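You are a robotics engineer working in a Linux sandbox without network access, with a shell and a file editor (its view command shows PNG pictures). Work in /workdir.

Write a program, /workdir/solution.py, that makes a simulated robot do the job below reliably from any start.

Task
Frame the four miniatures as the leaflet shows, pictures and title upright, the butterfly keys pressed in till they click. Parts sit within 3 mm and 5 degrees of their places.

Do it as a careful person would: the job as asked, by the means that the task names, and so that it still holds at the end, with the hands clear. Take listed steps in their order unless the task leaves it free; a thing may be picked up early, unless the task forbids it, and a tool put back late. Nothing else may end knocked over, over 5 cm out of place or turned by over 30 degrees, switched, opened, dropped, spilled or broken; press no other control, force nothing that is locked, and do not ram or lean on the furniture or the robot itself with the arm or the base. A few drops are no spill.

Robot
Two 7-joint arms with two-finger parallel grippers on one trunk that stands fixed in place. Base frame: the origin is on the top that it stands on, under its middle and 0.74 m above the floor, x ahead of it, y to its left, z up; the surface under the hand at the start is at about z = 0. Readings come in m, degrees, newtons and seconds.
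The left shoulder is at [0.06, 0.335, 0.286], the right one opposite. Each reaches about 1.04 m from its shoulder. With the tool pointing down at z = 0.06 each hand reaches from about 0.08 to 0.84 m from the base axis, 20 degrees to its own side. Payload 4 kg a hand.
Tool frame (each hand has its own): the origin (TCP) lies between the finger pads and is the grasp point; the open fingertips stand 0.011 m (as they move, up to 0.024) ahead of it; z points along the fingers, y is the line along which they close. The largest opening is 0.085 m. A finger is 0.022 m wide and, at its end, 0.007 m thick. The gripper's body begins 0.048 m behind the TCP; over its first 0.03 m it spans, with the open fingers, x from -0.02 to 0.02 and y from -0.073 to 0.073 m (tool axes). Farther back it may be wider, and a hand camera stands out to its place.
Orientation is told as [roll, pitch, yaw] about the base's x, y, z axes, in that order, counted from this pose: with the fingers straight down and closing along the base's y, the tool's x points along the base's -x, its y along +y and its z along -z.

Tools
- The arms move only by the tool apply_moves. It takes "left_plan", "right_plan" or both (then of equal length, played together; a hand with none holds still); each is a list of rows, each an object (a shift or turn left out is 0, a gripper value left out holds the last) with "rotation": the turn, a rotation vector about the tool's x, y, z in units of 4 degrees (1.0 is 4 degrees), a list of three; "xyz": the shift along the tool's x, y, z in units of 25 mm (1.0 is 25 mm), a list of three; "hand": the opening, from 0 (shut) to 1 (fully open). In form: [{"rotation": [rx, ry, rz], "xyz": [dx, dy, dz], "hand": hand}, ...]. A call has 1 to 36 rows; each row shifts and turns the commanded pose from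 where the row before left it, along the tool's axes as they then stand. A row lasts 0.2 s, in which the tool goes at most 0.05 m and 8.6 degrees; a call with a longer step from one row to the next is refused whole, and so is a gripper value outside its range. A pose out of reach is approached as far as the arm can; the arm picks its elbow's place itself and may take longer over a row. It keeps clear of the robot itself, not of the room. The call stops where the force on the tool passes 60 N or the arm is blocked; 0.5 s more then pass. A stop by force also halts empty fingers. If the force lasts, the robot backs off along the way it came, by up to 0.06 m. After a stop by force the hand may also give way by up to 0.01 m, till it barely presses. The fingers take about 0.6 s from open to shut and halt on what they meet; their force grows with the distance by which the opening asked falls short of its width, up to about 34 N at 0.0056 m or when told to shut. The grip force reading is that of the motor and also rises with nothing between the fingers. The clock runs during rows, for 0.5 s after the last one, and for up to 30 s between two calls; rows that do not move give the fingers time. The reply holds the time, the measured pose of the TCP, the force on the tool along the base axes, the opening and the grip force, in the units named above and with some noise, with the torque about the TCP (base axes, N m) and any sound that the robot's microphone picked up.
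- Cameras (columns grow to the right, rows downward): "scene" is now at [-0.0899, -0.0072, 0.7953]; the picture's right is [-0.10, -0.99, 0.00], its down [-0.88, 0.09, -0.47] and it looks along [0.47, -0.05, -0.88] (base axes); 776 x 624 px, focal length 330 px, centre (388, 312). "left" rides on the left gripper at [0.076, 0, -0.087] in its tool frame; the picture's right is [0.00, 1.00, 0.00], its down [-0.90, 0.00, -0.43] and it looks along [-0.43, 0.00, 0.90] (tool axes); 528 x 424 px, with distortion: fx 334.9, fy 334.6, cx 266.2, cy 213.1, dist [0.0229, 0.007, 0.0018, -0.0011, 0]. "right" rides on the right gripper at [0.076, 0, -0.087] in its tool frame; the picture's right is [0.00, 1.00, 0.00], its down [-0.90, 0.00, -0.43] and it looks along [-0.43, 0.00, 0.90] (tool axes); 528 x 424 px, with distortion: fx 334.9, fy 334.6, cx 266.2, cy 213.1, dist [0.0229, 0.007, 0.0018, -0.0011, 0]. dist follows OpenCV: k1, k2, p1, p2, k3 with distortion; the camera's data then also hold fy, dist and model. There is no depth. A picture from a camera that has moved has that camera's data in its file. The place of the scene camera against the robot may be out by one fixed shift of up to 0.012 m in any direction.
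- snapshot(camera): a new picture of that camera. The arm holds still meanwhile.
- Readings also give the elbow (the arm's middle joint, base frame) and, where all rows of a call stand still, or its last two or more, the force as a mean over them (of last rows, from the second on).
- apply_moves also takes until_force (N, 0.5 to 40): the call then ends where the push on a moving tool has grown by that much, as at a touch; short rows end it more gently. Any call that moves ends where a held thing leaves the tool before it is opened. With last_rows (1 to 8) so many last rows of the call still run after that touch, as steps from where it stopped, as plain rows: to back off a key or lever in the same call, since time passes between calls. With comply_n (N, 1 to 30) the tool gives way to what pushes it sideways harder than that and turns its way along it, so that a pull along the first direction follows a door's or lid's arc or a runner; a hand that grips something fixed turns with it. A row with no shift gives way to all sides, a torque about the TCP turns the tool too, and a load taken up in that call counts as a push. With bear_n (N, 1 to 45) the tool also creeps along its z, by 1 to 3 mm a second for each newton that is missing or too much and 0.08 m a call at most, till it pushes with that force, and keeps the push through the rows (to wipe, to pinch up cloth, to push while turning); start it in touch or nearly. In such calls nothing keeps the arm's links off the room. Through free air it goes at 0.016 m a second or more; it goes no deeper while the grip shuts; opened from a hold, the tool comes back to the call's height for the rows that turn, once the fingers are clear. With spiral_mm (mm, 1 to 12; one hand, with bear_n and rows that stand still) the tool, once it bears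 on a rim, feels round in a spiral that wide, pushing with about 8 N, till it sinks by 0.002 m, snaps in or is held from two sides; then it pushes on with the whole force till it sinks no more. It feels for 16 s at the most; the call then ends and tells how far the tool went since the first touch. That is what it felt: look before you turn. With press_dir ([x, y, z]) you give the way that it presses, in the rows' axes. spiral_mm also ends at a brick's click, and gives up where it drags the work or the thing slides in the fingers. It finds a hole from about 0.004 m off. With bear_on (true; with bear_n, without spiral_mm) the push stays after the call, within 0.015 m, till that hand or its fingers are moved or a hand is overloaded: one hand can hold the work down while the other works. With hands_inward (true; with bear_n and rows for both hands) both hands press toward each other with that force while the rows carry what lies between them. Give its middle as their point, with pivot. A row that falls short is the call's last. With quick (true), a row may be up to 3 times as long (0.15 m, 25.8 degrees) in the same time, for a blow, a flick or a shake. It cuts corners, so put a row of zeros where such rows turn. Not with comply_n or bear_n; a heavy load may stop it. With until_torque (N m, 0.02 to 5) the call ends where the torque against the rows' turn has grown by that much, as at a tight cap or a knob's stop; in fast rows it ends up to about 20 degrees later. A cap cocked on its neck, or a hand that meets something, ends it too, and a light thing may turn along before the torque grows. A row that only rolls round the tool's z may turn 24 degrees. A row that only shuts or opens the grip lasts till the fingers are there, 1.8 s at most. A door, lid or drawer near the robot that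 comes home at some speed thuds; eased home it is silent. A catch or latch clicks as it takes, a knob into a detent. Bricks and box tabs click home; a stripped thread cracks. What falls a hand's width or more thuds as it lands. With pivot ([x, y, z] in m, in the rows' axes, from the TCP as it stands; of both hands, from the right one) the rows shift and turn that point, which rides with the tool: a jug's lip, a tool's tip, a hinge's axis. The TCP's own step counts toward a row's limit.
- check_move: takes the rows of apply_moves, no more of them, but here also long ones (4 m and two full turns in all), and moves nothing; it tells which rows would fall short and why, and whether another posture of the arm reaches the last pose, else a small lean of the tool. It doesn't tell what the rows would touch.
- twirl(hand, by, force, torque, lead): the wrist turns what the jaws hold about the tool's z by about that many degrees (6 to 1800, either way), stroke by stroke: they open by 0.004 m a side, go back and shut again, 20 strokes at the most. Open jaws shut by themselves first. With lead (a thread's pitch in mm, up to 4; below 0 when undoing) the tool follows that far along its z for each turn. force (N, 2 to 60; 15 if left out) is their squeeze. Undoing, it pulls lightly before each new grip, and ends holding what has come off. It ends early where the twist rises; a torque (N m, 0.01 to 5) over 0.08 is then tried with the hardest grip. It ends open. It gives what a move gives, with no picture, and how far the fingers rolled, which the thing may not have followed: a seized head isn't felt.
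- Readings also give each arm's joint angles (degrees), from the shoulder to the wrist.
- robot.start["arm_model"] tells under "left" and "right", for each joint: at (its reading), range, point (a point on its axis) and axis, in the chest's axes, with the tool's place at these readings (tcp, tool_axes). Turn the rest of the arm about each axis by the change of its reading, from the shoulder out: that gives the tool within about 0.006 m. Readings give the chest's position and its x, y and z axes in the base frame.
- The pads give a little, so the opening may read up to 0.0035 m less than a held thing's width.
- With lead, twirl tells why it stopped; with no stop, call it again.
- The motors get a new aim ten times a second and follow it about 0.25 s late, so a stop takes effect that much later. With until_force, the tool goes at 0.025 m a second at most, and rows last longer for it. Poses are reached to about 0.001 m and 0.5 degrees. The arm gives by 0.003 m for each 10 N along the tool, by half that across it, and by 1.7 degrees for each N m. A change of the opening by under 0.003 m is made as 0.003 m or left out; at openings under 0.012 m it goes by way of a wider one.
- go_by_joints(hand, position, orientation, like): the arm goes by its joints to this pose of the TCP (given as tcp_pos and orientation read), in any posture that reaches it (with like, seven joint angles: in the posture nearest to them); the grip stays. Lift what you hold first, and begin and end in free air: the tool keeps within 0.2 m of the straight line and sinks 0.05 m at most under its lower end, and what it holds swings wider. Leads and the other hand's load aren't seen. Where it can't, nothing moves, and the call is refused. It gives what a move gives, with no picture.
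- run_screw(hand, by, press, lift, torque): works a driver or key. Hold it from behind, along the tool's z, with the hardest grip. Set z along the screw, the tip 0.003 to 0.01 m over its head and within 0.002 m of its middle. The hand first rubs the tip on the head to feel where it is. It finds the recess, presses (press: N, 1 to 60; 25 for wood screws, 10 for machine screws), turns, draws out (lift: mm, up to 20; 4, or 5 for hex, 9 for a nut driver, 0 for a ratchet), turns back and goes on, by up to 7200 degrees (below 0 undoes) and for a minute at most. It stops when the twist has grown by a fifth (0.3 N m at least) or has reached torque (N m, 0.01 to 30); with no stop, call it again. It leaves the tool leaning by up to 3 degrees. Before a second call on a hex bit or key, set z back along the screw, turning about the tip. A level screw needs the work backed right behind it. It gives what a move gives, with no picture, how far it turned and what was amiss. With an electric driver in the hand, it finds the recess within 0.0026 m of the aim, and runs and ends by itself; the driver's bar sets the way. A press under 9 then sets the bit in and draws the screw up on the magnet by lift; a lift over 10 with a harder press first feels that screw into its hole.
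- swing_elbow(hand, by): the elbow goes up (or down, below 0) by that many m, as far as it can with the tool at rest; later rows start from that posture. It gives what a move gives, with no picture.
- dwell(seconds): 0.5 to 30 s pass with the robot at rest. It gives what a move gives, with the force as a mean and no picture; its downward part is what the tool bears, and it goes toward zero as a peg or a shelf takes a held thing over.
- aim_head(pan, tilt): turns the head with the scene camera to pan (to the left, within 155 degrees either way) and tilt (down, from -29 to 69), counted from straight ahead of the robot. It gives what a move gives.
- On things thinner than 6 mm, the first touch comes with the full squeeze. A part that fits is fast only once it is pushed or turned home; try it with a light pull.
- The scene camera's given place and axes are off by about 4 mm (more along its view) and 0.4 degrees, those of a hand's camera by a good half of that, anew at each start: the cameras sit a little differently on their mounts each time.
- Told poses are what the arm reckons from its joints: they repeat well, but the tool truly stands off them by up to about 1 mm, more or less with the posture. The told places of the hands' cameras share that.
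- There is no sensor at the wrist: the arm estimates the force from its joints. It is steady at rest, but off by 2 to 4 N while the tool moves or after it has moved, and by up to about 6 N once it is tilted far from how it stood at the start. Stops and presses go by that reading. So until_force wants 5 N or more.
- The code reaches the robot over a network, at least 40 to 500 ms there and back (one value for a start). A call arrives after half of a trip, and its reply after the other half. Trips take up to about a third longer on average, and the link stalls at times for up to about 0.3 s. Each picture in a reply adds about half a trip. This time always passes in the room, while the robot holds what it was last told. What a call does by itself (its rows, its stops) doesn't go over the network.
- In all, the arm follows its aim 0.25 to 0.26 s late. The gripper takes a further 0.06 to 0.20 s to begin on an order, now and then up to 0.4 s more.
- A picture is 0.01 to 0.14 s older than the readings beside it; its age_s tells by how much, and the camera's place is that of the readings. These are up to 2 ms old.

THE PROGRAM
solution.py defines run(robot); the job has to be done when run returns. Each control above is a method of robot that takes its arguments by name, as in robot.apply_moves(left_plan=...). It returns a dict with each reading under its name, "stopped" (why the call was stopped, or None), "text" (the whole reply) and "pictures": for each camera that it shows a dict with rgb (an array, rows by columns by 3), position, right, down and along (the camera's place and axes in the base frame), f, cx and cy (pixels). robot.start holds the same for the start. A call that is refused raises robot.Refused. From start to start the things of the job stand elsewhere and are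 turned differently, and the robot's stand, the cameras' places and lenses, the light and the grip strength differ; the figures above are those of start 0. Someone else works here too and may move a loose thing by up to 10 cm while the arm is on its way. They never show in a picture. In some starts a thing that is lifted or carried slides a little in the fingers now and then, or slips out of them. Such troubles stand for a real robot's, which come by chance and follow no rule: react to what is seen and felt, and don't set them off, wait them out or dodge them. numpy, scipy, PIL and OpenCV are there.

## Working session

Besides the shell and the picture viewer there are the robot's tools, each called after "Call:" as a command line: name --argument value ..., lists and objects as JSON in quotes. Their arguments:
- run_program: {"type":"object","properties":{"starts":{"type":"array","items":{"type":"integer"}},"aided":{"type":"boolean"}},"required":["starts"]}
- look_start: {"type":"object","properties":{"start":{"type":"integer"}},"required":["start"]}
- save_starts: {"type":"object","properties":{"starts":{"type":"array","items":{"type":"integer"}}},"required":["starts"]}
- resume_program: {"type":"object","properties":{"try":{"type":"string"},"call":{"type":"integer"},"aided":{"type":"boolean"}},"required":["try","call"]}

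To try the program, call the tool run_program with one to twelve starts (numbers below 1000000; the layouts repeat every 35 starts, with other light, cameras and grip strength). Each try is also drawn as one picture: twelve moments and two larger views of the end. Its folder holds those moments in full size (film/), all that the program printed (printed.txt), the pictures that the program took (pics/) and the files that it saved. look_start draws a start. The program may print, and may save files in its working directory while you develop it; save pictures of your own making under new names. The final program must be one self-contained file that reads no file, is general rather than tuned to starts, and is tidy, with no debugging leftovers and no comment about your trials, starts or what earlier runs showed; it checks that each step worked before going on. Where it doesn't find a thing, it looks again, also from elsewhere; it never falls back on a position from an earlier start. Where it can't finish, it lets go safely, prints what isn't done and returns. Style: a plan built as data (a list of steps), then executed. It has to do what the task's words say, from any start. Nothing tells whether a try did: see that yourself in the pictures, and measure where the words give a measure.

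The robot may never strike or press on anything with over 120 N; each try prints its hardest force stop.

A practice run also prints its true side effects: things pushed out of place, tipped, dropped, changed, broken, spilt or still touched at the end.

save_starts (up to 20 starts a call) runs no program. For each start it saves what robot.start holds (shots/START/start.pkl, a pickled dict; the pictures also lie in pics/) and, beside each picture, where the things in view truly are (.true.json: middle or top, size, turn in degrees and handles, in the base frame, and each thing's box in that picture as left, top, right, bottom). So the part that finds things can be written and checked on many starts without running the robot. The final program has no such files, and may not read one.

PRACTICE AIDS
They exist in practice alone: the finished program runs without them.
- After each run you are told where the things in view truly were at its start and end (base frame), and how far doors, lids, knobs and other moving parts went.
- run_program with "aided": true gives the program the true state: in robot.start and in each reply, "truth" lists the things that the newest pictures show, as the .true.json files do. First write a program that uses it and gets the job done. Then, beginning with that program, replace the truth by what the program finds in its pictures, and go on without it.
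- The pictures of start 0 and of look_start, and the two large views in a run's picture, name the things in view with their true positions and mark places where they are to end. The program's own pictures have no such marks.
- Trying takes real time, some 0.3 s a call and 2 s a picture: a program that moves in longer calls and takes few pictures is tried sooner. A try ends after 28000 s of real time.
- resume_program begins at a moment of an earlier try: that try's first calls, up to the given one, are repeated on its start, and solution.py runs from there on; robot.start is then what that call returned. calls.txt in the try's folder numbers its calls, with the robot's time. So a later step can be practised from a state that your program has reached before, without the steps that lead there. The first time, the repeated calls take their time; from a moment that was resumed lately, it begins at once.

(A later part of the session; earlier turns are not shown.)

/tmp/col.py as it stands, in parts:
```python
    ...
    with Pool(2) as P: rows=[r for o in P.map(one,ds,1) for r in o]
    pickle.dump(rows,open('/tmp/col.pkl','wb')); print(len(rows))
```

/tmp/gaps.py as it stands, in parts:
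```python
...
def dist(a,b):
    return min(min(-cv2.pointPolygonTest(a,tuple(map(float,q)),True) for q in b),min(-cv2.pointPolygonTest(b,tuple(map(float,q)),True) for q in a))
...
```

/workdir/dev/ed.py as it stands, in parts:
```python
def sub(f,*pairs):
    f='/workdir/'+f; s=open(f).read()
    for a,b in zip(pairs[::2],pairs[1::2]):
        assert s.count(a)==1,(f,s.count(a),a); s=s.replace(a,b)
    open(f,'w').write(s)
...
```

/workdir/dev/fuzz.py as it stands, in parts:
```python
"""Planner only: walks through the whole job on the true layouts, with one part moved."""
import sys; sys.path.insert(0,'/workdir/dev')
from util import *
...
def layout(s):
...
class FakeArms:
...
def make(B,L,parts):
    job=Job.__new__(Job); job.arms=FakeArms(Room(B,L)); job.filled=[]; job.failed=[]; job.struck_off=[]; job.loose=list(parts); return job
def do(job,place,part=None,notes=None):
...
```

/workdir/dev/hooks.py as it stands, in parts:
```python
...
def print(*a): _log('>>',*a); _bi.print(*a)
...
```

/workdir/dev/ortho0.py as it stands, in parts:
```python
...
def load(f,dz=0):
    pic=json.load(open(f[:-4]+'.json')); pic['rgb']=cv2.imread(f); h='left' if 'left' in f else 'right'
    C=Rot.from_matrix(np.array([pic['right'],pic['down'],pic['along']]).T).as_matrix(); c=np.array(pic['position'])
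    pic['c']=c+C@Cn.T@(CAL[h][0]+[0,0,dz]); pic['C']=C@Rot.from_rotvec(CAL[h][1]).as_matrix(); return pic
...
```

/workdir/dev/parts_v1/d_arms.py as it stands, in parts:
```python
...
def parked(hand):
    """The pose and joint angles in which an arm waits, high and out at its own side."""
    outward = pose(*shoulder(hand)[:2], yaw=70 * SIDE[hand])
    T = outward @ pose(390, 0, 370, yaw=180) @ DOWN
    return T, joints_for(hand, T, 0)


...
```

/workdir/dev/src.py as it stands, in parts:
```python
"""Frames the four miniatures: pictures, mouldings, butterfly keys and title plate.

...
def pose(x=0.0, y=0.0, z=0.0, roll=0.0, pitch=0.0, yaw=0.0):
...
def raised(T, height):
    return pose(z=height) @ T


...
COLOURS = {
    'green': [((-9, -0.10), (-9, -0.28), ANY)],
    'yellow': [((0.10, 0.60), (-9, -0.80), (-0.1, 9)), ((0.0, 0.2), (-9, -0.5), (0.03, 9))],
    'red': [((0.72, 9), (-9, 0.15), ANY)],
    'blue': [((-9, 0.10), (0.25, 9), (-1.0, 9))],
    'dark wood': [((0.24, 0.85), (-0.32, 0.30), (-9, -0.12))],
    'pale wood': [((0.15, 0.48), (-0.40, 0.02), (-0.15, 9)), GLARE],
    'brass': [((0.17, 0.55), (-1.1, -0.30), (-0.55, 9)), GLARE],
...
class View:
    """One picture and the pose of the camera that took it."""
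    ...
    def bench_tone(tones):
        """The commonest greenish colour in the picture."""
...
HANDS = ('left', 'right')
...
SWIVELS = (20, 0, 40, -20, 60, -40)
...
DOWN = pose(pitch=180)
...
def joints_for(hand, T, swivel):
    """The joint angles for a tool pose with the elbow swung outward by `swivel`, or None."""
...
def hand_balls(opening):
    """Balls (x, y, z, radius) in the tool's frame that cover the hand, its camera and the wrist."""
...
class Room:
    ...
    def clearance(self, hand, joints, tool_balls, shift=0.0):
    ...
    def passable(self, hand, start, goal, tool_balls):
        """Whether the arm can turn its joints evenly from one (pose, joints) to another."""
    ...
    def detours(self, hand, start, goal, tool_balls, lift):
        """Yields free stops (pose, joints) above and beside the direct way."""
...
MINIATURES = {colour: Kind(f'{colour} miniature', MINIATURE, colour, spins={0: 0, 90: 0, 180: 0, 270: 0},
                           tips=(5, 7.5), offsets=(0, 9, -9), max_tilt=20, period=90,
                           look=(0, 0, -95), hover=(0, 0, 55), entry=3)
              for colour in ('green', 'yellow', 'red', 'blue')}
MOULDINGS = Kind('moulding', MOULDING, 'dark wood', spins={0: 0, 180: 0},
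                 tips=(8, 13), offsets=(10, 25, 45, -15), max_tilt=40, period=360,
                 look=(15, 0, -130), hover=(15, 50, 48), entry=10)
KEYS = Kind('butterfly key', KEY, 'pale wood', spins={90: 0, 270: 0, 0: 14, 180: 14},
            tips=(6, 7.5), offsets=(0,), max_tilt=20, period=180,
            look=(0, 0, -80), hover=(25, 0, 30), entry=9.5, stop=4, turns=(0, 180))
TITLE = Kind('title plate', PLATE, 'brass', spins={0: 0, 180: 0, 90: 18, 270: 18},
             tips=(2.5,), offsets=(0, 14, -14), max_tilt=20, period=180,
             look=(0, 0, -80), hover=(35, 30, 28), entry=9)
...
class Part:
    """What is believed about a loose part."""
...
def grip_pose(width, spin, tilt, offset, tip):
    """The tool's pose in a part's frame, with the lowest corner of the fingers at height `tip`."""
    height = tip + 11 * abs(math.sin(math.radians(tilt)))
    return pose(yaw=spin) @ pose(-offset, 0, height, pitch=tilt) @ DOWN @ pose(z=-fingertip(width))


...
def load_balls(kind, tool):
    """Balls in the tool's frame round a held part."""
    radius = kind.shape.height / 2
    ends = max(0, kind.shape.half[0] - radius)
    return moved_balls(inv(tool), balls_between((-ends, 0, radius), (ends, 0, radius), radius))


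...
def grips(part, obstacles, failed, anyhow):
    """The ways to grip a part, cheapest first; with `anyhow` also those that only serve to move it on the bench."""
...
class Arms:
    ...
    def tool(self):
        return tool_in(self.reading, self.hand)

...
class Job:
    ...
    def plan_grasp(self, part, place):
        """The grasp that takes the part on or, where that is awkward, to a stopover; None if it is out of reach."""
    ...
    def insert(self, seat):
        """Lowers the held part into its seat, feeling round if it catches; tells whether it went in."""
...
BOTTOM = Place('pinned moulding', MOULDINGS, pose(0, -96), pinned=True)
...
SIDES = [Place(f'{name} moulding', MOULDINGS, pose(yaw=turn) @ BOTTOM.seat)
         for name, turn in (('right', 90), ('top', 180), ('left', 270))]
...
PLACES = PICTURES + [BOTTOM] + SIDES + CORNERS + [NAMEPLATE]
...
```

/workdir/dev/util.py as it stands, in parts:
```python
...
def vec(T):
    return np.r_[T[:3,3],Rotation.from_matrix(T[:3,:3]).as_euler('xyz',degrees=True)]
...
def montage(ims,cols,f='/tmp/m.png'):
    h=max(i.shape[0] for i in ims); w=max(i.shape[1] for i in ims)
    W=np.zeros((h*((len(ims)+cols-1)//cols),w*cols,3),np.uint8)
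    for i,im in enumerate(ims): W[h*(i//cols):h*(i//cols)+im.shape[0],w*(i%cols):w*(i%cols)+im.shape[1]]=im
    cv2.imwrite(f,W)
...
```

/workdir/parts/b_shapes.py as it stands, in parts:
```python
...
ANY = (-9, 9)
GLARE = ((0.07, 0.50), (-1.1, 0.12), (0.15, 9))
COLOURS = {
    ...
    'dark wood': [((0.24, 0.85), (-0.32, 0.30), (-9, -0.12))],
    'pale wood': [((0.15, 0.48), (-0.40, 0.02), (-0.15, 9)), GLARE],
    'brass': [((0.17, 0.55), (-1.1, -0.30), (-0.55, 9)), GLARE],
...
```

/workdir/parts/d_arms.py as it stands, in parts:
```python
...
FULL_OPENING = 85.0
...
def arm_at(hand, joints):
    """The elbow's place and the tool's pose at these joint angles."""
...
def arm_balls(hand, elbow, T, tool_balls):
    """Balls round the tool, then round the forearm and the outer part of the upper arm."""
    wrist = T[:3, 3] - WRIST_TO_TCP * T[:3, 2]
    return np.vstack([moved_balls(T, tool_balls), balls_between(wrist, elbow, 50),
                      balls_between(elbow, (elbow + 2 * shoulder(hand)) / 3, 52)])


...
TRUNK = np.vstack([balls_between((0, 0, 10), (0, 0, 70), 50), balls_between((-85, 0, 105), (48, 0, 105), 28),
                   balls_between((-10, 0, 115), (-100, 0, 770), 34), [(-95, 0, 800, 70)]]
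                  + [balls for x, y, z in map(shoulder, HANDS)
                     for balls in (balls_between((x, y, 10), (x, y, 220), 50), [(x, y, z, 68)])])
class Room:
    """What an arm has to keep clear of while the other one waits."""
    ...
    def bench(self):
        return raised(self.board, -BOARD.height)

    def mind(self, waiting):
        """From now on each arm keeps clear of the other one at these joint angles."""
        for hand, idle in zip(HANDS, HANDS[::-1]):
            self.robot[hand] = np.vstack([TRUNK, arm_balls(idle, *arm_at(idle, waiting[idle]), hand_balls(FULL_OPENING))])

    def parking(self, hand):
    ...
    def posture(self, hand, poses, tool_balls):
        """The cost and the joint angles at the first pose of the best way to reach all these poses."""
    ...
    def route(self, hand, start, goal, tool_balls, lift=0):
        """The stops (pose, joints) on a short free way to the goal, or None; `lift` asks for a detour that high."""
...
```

```bash
cd /workdir && cat > /tmp/d3.py <<'EOF'
import sys; sys.path.insert(0,'/workdir/dev')
from fuzz import *
for s,T in ((25,pose(153,-438,yaw=-6)),(18,pose(158,-458,yaw=-27))):
  for place in [BOTTOM]+SIDES:
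    B,L,parts=layout(s); part=min([p for p in parts if p.kind is MOULDINGS],key=lambda p:math.dist(p.pose[:2,3],T[:2,3])); part.pose=T
    job=make(B,L,parts); job.filled=PLACES[:PLACES.index(place)]
    g=job.plan_grasp(part,place); print(s,place.name,g.hand,round(g.cost),vec(T@g.tool@DOWN).round(),g.stopover is not None and vec(g.stopover).round())
    try: do(job,place,part)
    except Trouble as e:
        h,A,qa,G,qg,balls=job.arms.bad; room=job.arms.room
        print('  ',e,h,vec(A@DOWN).round(),qa.round(),vec(G@DOWN).round(),qg.round(),room.clearance(h,qa,balls),room.clearance(h,qg,balls))
        st=list(room.detours(h,(A,qa),(G,qg),balls,0)); print('  ',len(st),[int(room.passable(h,(A,qa),v,balls)) for v in st],[int(room.passable(h,v,(G,qg),balls)) for v in st])
B,L,parts=layout(13); part=Part(KEYS,pose(588,-81,yaw=53)); job=make(B,L,[part]); room=job.arms.room
for o in grips(part,[],[],True):
    for h in HANDS:
        grip=part.pose@o.tool; r=[]
        for P in (grip@pose(*KEYS.look),grip,raised(grip,54)):
            qs=[q for q in (joints_for(h,P,w) for w in SWIVELS) if q is not None]; r.append(max([room.clearance(h,q,hand_balls(o.opening)) for q in qs],default=-99))
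        if min(r)>-12: print(h,vec(grip@DOWN).round(),np.round(r))
EOF
python3 /tmp/d3.py
```

```text
25 pinned moulding right 31 [ 209. -444.   34.    0.   30.   -6.] [ 215. -410.    0.    0.    0.   60.]
   no way: stopover right [ 209. -444.   94.    0.   30.   -6.] [-72.  67. -86. 128.  48.  90. 126.] [ 243. -361.   94.    0.   30.   60.] [  51.   32.   39.  136.    4.   39. -136.] 20.26666666666671 20.26666666666665
   25 [0, 0, 0, 0, 0, 0, 0, 0, 0, 0, 0, 1, 1, 1, 0, 1, 0, 0, 0, 0, 0, 0, 0, 0, 0] [0, 0, 0, 0, 0, 0, 1, 1, 1, 1, 1, 0, 0, 0, 0, 0, 0, 1, 1, 1, 1, 1, 1, 1, 1]
25 right moulding right 20 [ 155. -438.   34.    0.   30.   -6.] False
25 top moulding right 23 [ 155. -438.   34.    0.   30.   -6.] False
25 left moulding right 22 [ 155. -438.   34.    0.   30.   -6.] False
18 pinned moulding right 31 [ 208. -484.   34.    0.   30.  -27.] [ 215. -410.    0.    0.    0.   60.]
   no way: stopover right [ 208. -484.   94.    0.   30.  -27.] [-84.  60. -77. 121.  44.  83. 131.] [ 243. -361.   94.    0.   30.   60.] [  51.   32.   39.  136.    4.   39. -136.] 20.26666666666665 20.26666666666665
   31 [0, 0, 0, 0, 0, 0, 0, 0, 0, 0, 0, 0, 0, 0, 0, 0, 0, 1, 1, 0, 1, 0, 0, 0, 0, 0, 0, 0, 0, 0, 0] [0, 0, 0, 0, 0, 1, 0, 0, 0, 0, 1, 1, 1, 1, 1, 1, 1, 0, 0, 0, 0, 0, 0, 1, 1, 1, 1, 1, 1, 1, 1]
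18 right moulding right 18 [ 159. -459.   34.    0.   30.  -27.] False
18 top moulding right 19 [ 174. -466.   33.    0.  -20.  153.] False
18 left moulding right 19 [ 174. -466.   33.    0.  -20.  153.] False
left [588. -81.  30.  -0.  -0. -37.] [20. -8. 14.]
right [588. -81.  30.  -0.  -0. -37.] [20. -8. 14.]
left [582. -76.  32.   0.  20. 143.] [20. -4. 19.]
right [582. -76.  32.   0.  20. 143.] [20. -4. 19.]
left [585. -79.  31.   0. -10. -37.] [20. -6. 17.]
right [585. -79.  31.   0. -10. -37.] [20. -6. 17.]
left [579. -74.  28.   0.  30. 143.] [20. -4. 19.]
right [579. -74.  28.   0.  30. 143.] [20. -4. 19.]
left [582. -76.  32.   0. -20. -37.] [20. -4. 19.]
right [582. -76.  32.   0. -20. -37.] [20. -4. 19.]
left [576. -72.  28.   0.  40. 143.] [20. -2. 20.]
right [576. -72.  28.   0.  40. 143.] [20. -2. 20.]
left [593. -74.  32.   0.  20.  53.] [13. -9. -9.]
right [593. -74.  32.   0.  20.  53.] [13. -9. -9.]
left [595. -71.  29.   0.  30.  53.] [15.  1.  1.]
left [ 593.  -74.   32.    0.  -20. -127.] [13. -9. -9.]
right [ 593.  -74.   32.    0.  -20. -127.] [13. -9. -9.]
```

```bash
cd /workdir && sed -i 's/^DETOURS = .*/DETOURS = ((8, 0), (60, 0), (8, 0.4), (140, 0), (60, 0.7), (240, 0), (140, 0.7), (330, 0.3), (200, 0.4), (200, 1))/' parts/d_arms.py && python3 dev/build.py && python3 /tmp/d3.py | head -12; cat > /tmp/d4.py <<'EOF'
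# random pairs of feasible low poses: how often is there no route?
import sys; sys.path.insert(0,'/workdir/dev')
from fuzz import *
rng=random.Random(int(sys.argv[1])); res=[]
for s in (0,13,16,21,22,31):
    B,L,parts=layout(s); a=FakeArms(Room(B,L)); room=a.room
    def sample(h,balls):
        while True:
            T=room.bench@pose(rng.uniform(-480,480),rng.uniform(-280,300),rng.uniform(95,160),yaw=rng.uniform(0,360))@pose(pitch=rng.choice([0,0,10,20,30,40,-10,-20]))@DOWN
            q=room.posture(h,[T,raised(T,-60)],hand_balls(50))[1]
            if q is not None and room.clearance(h,q,balls)>0: return T,q
    bad=0; legs=[]; tm=0
    for i in range(120):
        h=rng.choice(HANDS); balls=hand_balls(85)
        if i%2: balls=np.vstack([hand_balls(32),load_balls(MOULDINGS,grip_pose(32,0,0,10,8))])
        A=sample(h,balls) if i%3 else room.parked[h]; G=sample(h,balls); t=time.time(); r=room.route(h,A,G,balls); tm=max(tm,time.time()-t); legs.append(len(r or []))
        if not r: print('  ',s,h,i%2,vec(A[0]@DOWN).round(),A[1].round(),vec(G[0]@DOWN).round(),G[1].round())
    print(s,np.bincount(legs),'%.1fs'%tm)
EOF
python3 /tmp/d4.py 1
```

```text
1738 lines
25 pinned moulding right 31 [ 209. -444.   34.    0.   30.   -6.] [ 215. -410.    0.    0.    0.   60.]
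25 right moulding right 20 [ 155. -438.   34.    0.   30.   -6.] False
25 top moulding right 23 [ 155. -438.   34.    0.   30.   -6.] False
25 left moulding right 22 [ 155. -438.   34.    0.   30.   -6.] False
18 pinned moulding right 31 [ 208. -484.   34.    0.   30.  -27.] [ 215. -410.    0.    0.    0.   60.]
18 right moulding right 18 [ 159. -459.   34.    0.   30.  -27.] False
18 top moulding right 19 [ 174. -466.   33.    0.  -20.  153.] False
18 left moulding right 19 [ 174. -466.   33.    0.  -20.  153.] False
left [588. -81.  30.  -0.  -0. -37.] [20. -8. 14.]
right [588. -81.  30.  -0.  -0. -37.] [20. -8. 14.]
left [582. -76.  32.   0.  20. 143.] [20. -4. 19.]
right [582. -76.  32.   0.  20. 143.] [20. -4. 19.]
0 [ 0 67 53] 0.1s
13 [ 0 70 47  3] 0.2s
16 [ 0 64 52  4] 0.2s
   21 right 1 [258. -62.  96.   0. -10. 168.] [ 17.  31. -39. 120.  16.  40. -77.] [-45. 199. 156.   0. -10.  89.] [ 69.  45. -59.  92.  50.  61. 129.]
   21 left 0 [290.  -2.  96.   0.  10. -30.] [ 31.  38. -32. 103.  18.  54. 139.] [   9. -240.  115.    0.   40.  147.] [144.  55.  51.  93.  -1.  35. -78.]
21 [ 2 87 31] 1.5s
22 [ 0 62 56  2] 0.2s
31 [ 0 50 66  4] 0.2s
```

```bash
cd /workdir && cat > /tmp/col3.py <<'EOF'
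import sys; sys.path.insert(0,'/workdir/dev')
from util import *
rows=pickle.load(open('/tmp/col.pkl','rb'))
def share(t,c):
    t=t.astype(np.float32)
    return np.clip(np.max([np.minimum(t-lo,hi-t).min(-1) for lo,hi in np.swapaxes(COLOURS[c],1,2)],axis=0)/0.08+0.5,0,1).mean()
K={k.name:k.colour for k in [*MINIATURES.values(),KEYS,TITLE,MOULDINGS]}
def rep(names=K):
  for n in names:
    c=K[n]; R=[r for r in rows if r[2]==n]; v=np.array([share(r[3],c) for r in R])
    print(n,len(R),np.percentile(v,(0,1,5,50)).round(2),[(R[i][0],R[i][1][:3],np.median(R[i][3].astype(float),0).round(2).tolist()) for i in np.argsort(v)[:5]])
rep()
G=((0.02,0.5),(-1.1,0.17),(0.03,9))
COLOURS['pale wood']=[((0.15, 0.48), (-0.40, 0.02), (-0.30, 9)), G]
COLOURS['brass'][1]=G
rep(['butterfly key','title plate'])
print('bench',share(np.random.normal(0,0.02,(1000,3)),'pale wood'),share(np.random.normal((0.02,0,0.1),0.02,(1000,3)),'pale wood'))
EOF
python3 /tmp/col3.py; cat /tmp/col.py
```

```text
green miniature 61 [0.61 0.62 0.64 0.66] [(72, '031', [-0.27, -0.59, 0.06]), (110, '032', [-0.26, -0.57, 0.11]), (80, '243', [-0.26, -0.59, 0.19]), (80, '081', [-0.26, -0.59, 0.19]), (106, '041', [-0.26, -0.62, 0.13])]
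yellow miniature 35 [0.51 0.51 0.52 0.55] [(115, '052', [0.2, -0.68, 0.28]), (80, '114', [0.23, -0.77, 0.33]), (77, '057', [0.22, -0.75, 0.26]), (116, '064', [0.23, -0.81, 0.31]), (80, '052', [0.23, -0.82, 0.29])]
red miniature 58 [0.63 0.63 0.65 0.7 ] [(80, '302', [0.93, -0.3, -0.55]), (80, '132', [0.92, -0.3, -0.55]), (114, '020', [0.93, -0.33, -0.61]), (70, '009', [0.9, -0.29, -0.58]), (26, '114', [0.93, -0.33, -0.65])]
blue miniature 73 [0.69 0.72 0.77 0.84] [(88, '030', [-0.08, 0.38, -0.08]), (116, '105', [-0.15, 0.4, -0.05]), (78, '095', [-0.17, 0.43, -0.1]), (107, '118', [-0.16, 0.41, -0.08]), (80, '086', [-0.17, 0.43, -0.06])]
butterfly key 688 [0.   0.46 1.   1.  ] [(26, '276', [0.08, 0.01, 0.09]), (26, '308', [0.08, -0.05, 0.11]), (26, '250', [0.09, -0.08, 0.12]), (75, '236', [0.33, -0.26, -0.18]), (22, '268', [0.29, -0.2, -0.28])]
title plate 88 [0.84 0.84 0.9  0.97] [(30, '060', [0.12, 0.03, 0.52]), (82, '164', [0.13, -0.38, 0.33]), (26, '178', [0.14, -0.33, 0.36]), (77, '057', [0.15, -0.31, 0.33]), (75, '283', [0.38, -0.67, -0.22])]
moulding 106 [0.6  0.71 0.87 1.  ] [(85, '123', [0.34, 0.03, -0.44]), (70, '109', [0.43, -0.04, -0.75]), (74, '193', [0.45, -0.04, -0.73]), (107, '141', [0.36, 0.0, -0.41]), (24, '010', [0.34, 0.01, -0.2])]
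butterfly key 688 [0.51 1.   1.   1.  ] [(22, '268', [0.29, -0.2, -0.28]), (70, '109', [0.23, -0.13, 0.27]), (83, '256', [0.26, -0.15, 0.27]), (71, '227', [0.29, -0.17, -0.18]), (78, '135', [0.23, -0.14, 0.23])]
title plate 88 [0.9  0.91 0.94 0.97] [(75, '283', [0.38, -0.67, -0.22]), (77, '057', [0.15, -0.31, 0.33]), (88, '275', [0.33, -0.61, -0.05]), (112, '056', [0.18, -0.36, 0.35]), (30, '302', [0.34, -0.62, -0.2])]
bench 0.10260110938542016 0.5160172464811876
import sys; sys.path.insert(0,'/workdir/dev')
from util import *
from multiprocessing import Pool
def one(d):
    s=int(d.split('start')[1]); things=[t for t in truth(s%35) if kind_of(t)]
    out=[]
    for f in sorted(glob.glob(d+'/pics/*t.png'),key=lambda f:int(os.path.basename(f).split('_')[0]))[2:110:2]:
        p=loadpic(f); v=View(p,told_pose(p))
        for t in things:
            k=kind_of(t); T=tpose(t); c=carry(inv(v.pose),T[:3,3])
            if not 60<c[2]<330 or not v.shows(v.project(carry(T,k.shape.corners))).all(): continue
            fit=refine([v],k.shape,T,rings=(3,6))
            if fit.support<0.75 or math.dist(fit.pose[:2,3],T[:2,3])>9: continue
            px=v.project(carry(fit.pose,k.shape.face[::3]))
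            out.append((s,os.path.basename(f),k.name,v.sample(v.tones,px).astype(np.float16)))
    return out
if __name__=='__main__':
    ds=[d for p in('019','020','021','023') for d in glob.glob(f'/workdir/runs/{p}_*')]
    with Pool(2) as P: rows=[r for o in P.map(one,ds,1) for r in o]
    pickle.dump(rows,open('/tmp/col.pkl','wb')); print(len(rows))
```

```bash
cd /workdir && cat > /tmp/ex.py <<'EOF'
import sys; sys.path.insert(0,'/workdir/dev')
from util import *
rows=[]
for d in sorted(glob.glob('/workdir/runs/0[12]*_start*')):
    if int(os.path.basename(d)[:3])<15: continue
    for cam in('left','right'):
        fs=sorted(glob.glob(f'{d}/pics/*_{cam}.png'))[3::7][:6]; best=[]
        for f in fs:
            im=cv2.imread(f)[::4,::4,::-1].astype(np.float32); r,g,b=np.moveaxis(np.log(im+4),2,0); t=np.dstack([r-g,b-g,g]).reshape(-1,3)
            best.append((*View.bench_tone(t),f))
        if best: rows.append((os.path.basename(d),cam,max(best,key=lambda q:q[2])))
rows.sort(key=lambda r:-r[2][2])
for r in rows[:10]+rows[-4:]: print(r[0],r[1],np.round(r[2][:3],2),round(math.exp(r[2][2])-4),r[2][3].split('/')[-1])
print(len(rows))
EOF
python3 /tmp/ex.py
```

```text
023_start26 left [-0.08 -0.17  5.41] 220 093_left.png
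022_start117 left [-0.14 -0.11  5.38] 212 129_left.png
015_start17 left [-0.13 -0.14  5.34] 204 054_left.png
021_start111 left [-0.06 -0.19  5.31] 198 269_left.png
020_start82 right [-0.1  -0.14  5.3 ] 197 115_right.png
023_start20 left [-0.12 -0.13  5.3 ] 196 116_left.png
023_start20 right [-0.08 -0.15  5.3 ] 196 029_right.png
021_start110 right [-0.17 -0.09  5.29] 195 032_right.png
019_start73 right [-0.16 -0.13  5.29] 194 300_right.png
019_start81 right [-0.12 -0.14  5.27] 191 031_right.png
016_start16 right [-0.09 -0.2   4.92] 133 040_right.png
017_start18 left [-0.12 -0.13  4.92] 133 124_left.png
017_start19 left [-0.11 -0.11  4.87] 126 159_left.png
019_start75 right [-0.15 -0.1   4.81] 119 148_right.png
159
```

```bash
cd /workdir && python3 - <<'EOF'
import sys; sys.path.insert(0,'/workdir/dev')
from util import *
montage([cv2.imread(glob.glob(f'/workdir/runs/023_start26/pics/{n}_*.png')[0]) for n in ('276','308','250','178')],2)
EOF
```

```text
(no output)
```

View /tmp/m.png

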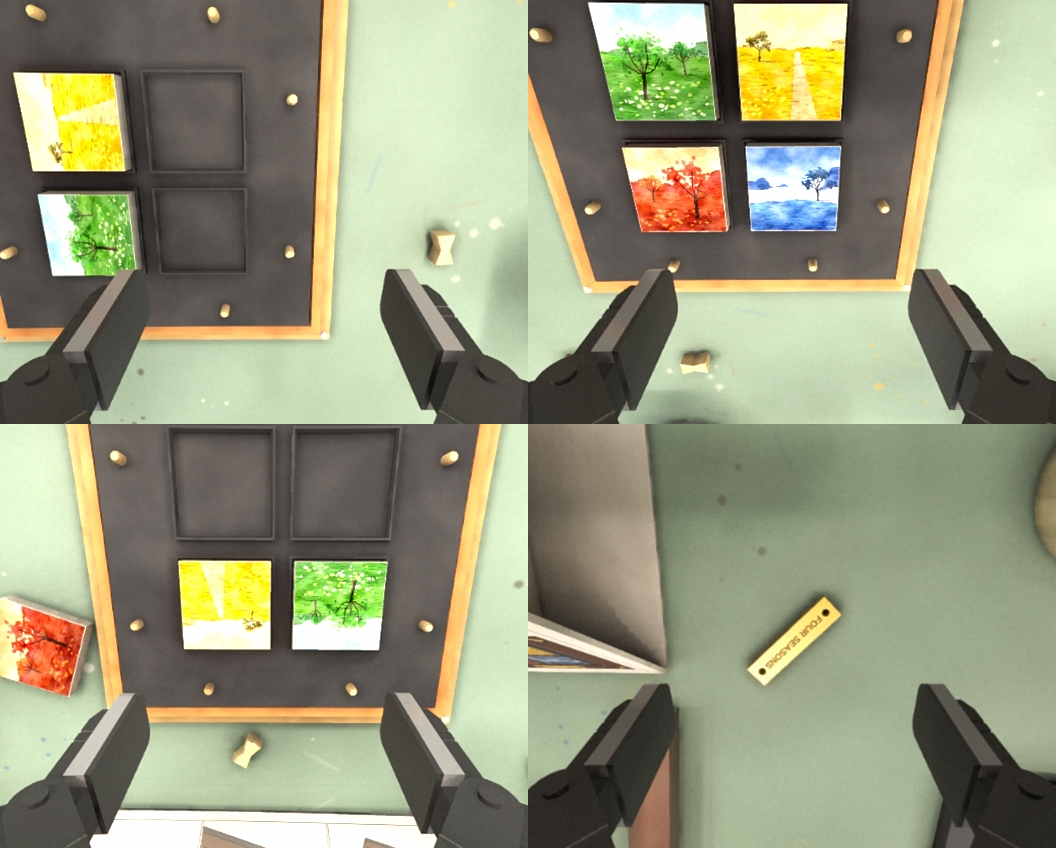

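```bash
cd /workdir && cat > /tmp/e6.py <<'EOF'
import sys; sys.path.insert(0,'/workdir/dev')
from ed import *
sub('parts/b_shapes.py','GLARE = ((0.07, 0.50), (-1.1, 0.12), (0.15, 9))','GLARE = ((0.05, 0.50), (-1.1, 0.14), (0.06, 9))',
"[((0.15, 0.48), (-0.40, 0.02), (-0.15, 9)), GLARE]","[((0.15, 0.48), (-0.40, 0.02), (-0.15, 9)), ((0.2, 0.45), (-0.40, -0.12), (-0.35, 9)), GLARE]")
EOF
python3 /tmp/e6.py; python3 dev/build.py dev; sed -i '/^G=/,$d' /tmp/col3.py; python3 /tmp/col3.py | cut -c1-200; python3 dev/smoke.py; awk 'length>120{print FILENAME": "FNR}' parts/*.py
```

```text
1794 lines
green miniature 61 [0.61 0.62 0.64 0.66] [(72, '031', [-0.27, -0.59, 0.06]), (110, '032', [-0.26, -0.57, 0.11]), (80, '243', [-0.26, -0.59, 0.19]), (80, '081', [-0.26, -0.59, 0.19]), (106, '041', [-0.
yellow miniature 35 [0.51 0.51 0.52 0.55] [(115, '052', [0.2, -0.68, 0.28]), (80, '114', [0.23, -0.77, 0.33]), (77, '057', [0.22, -0.75, 0.26]), (116, '064', [0.23, -0.81, 0.31]), (80, '052', [0.23, -
red miniature 58 [0.63 0.63 0.65 0.7 ] [(80, '302', [0.93, -0.3, -0.55]), (80, '132', [0.92, -0.3, -0.55]), (114, '020', [0.93, -0.33, -0.61]), (70, '009', [0.9, -0.29, -0.58]), (26, '114', [0.93, -0.
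blue miniature 73 [0.69 0.72 0.77 0.84] [(88, '030', [-0.08, 0.38, -0.08]), (116, '105', [-0.15, 0.4, -0.05]), (78, '095', [-0.17, 0.43, -0.1]), (107, '118', [-0.16, 0.41, -0.08]), (80, '086', [-0.17,
butterfly key 688 [0.67 0.95 1.   1.  ] [(22, '268', [0.29, -0.2, -0.28]), (70, '109', [0.23, -0.13, 0.27]), (111, '079', [0.1, -0.17, 0.27]), (26, '276', [0.08, 0.01, 0.09]), (26, '308', [0.08, -0.05
title plate 88 [0.9  0.9  0.93 0.97] [(75, '283', [0.38, -0.67, -0.22]), (77, '057', [0.15, -0.31, 0.33]), (82, '164', [0.13, -0.38, 0.33]), (30, '060', [0.12, 0.03, 0.52]), (112, '056', [0.18, -0.36,
moulding 106 [0.6  0.71 0.87 1.  ] [(85, '123', [0.34, 0.03, -0.44]), (70, '109', [0.43, -0.04, -0.75]), (74, '193', [0.45, -0.04, -0.73]), (107, '141', [0.36, 0.0, -0.41]), (24, '010', [0.34, 0.01, -
167 {'lying', 'right_face', 'resting', 'held_pose'}
     fit held moulding [298.33, -58.6, 61.39, 0.19, -0.16, -90.01] d [2.68, -0.07, -1.59, -0.01, -0.06, -0.11] sup 0.78 seen 0.58
UNDEFINED x top
UNDEFINED up top
UNDEFINED side top
UNDEFINED y top
UNDEFINED z top
UNDEFINED balls top
UNDEFINED colour top
UNDEFINED shape top
UNDEFINED tips top
UNDEFINED kind top
UNDEFINED ways top
UNDEFINED name top
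UNDEFINED turn top
UNDEFINED k top
UNDEFINED v top
butterfly key 13 left cost 8 [ 170. -110.    0.    0.    0.   90.] 0.4s
butterfly key 13 left cost 19 [440. 216.   5.  70.   0.   0.] 0.0s
butterfly key 12.4 left cost 18 [ 164. -270.    6.   70.    0.   90.] 0.4s
butterfly key 12.4 left cost 19 [440. 216.   6.  70.   0.   0.] 0.0s
butterfly key 22 left cost 18 [ 160. -270.    6.   70.    0.   90.] 0.4s
butterfly key 22 left cost 19 [440. 220.   6.  70.   0.   0.] 0.0s
title plate 9 left cost 22 [ 215. -314.    8.   70.    0. -180.] 0.3s
title plate 9 left cost 19 [440. 214.   8.  70.   0.   0.] 0.0s
title plate 18 left cost 8 [ 170. -110.    0.    0.    0.   90.] 0.2s
title plate 18 left cost 19 [440. 218.   4.  70.   0.   0.] 0.0s
moulding 32 right cost 10 [ 158. -390.    8.   48.    0.   90.] 0.3s bench 0.0 [  1.  28.   9.  42.  14.  80.  91. 123.]
moulding 32 right cost 11 [ 158. -390.    8.   48.    0.   90.] 0.3s bench 0.0 [ 28.   1.  42.   9.  80.  14. 123.  91.]
moulding 32 right cost 11 [170. -70.   0.   0.   0. -90.] 3.0s bench 0.0 [ 15.  15.  34.  34.  70.  70. 163. 163.]
moulding 32 right cost 10 [ 158. -390.    8.   48.    0.   90.] 0.3s bench 0.0 [  1.  28.   9.  42.  14.  80.  91. 123.]
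moulding 32 right cost 11 [ 158. -390.    8.   48.    0.   90.] 0.3s bench 0.0 [ 28.   1.  42.   9.  80.  14. 123.  91.]
moulding 32 right cost 11 [170. -70.   0.   0.   0. -90.] 3.1s bench 0.0 [ 15.  15.  34.  34.  70.  70. 163. 163.]
parts/d_arms.py: 122
```

```bash
cd /workdir && cat > /tmp/e7.py <<'EOF'
import sys; sys.path.insert(0,'/workdir/dev')
from ed import *
sub('parts/d_arms.py','''            self.robot[hand] = np.vstack([TRUNK, arm_balls(idle, *arm_at(idle, waiting[idle]), hand_balls(FULL_OPENING))])
''','''            elbow, T = arm_at(idle, waiting[idle])
            self.robot[hand] = np.vstack([TRUNK, arm_balls(idle, elbow, T, hand_balls(FULL_OPENING))])
''')
EOF
python3 /tmp/e7.py; python3 dev/build.py dev; python3 dev/smoke.py | grep -v " top$" | head -3
```

```text
1795 lines
167 {'resting', 'held_pose', 'right_face', 'lying'}
     fit held moulding [298.33, -58.6, 61.39, 0.19, -0.16, -90.01] d [2.68, -0.07, -1.59, -0.01, -0.06, -0.11] sup 0.78 seen 0.58
butterfly key 13 left cost 8 [ 170. -110.    0.    0.    0.   90.] 0.4s
```

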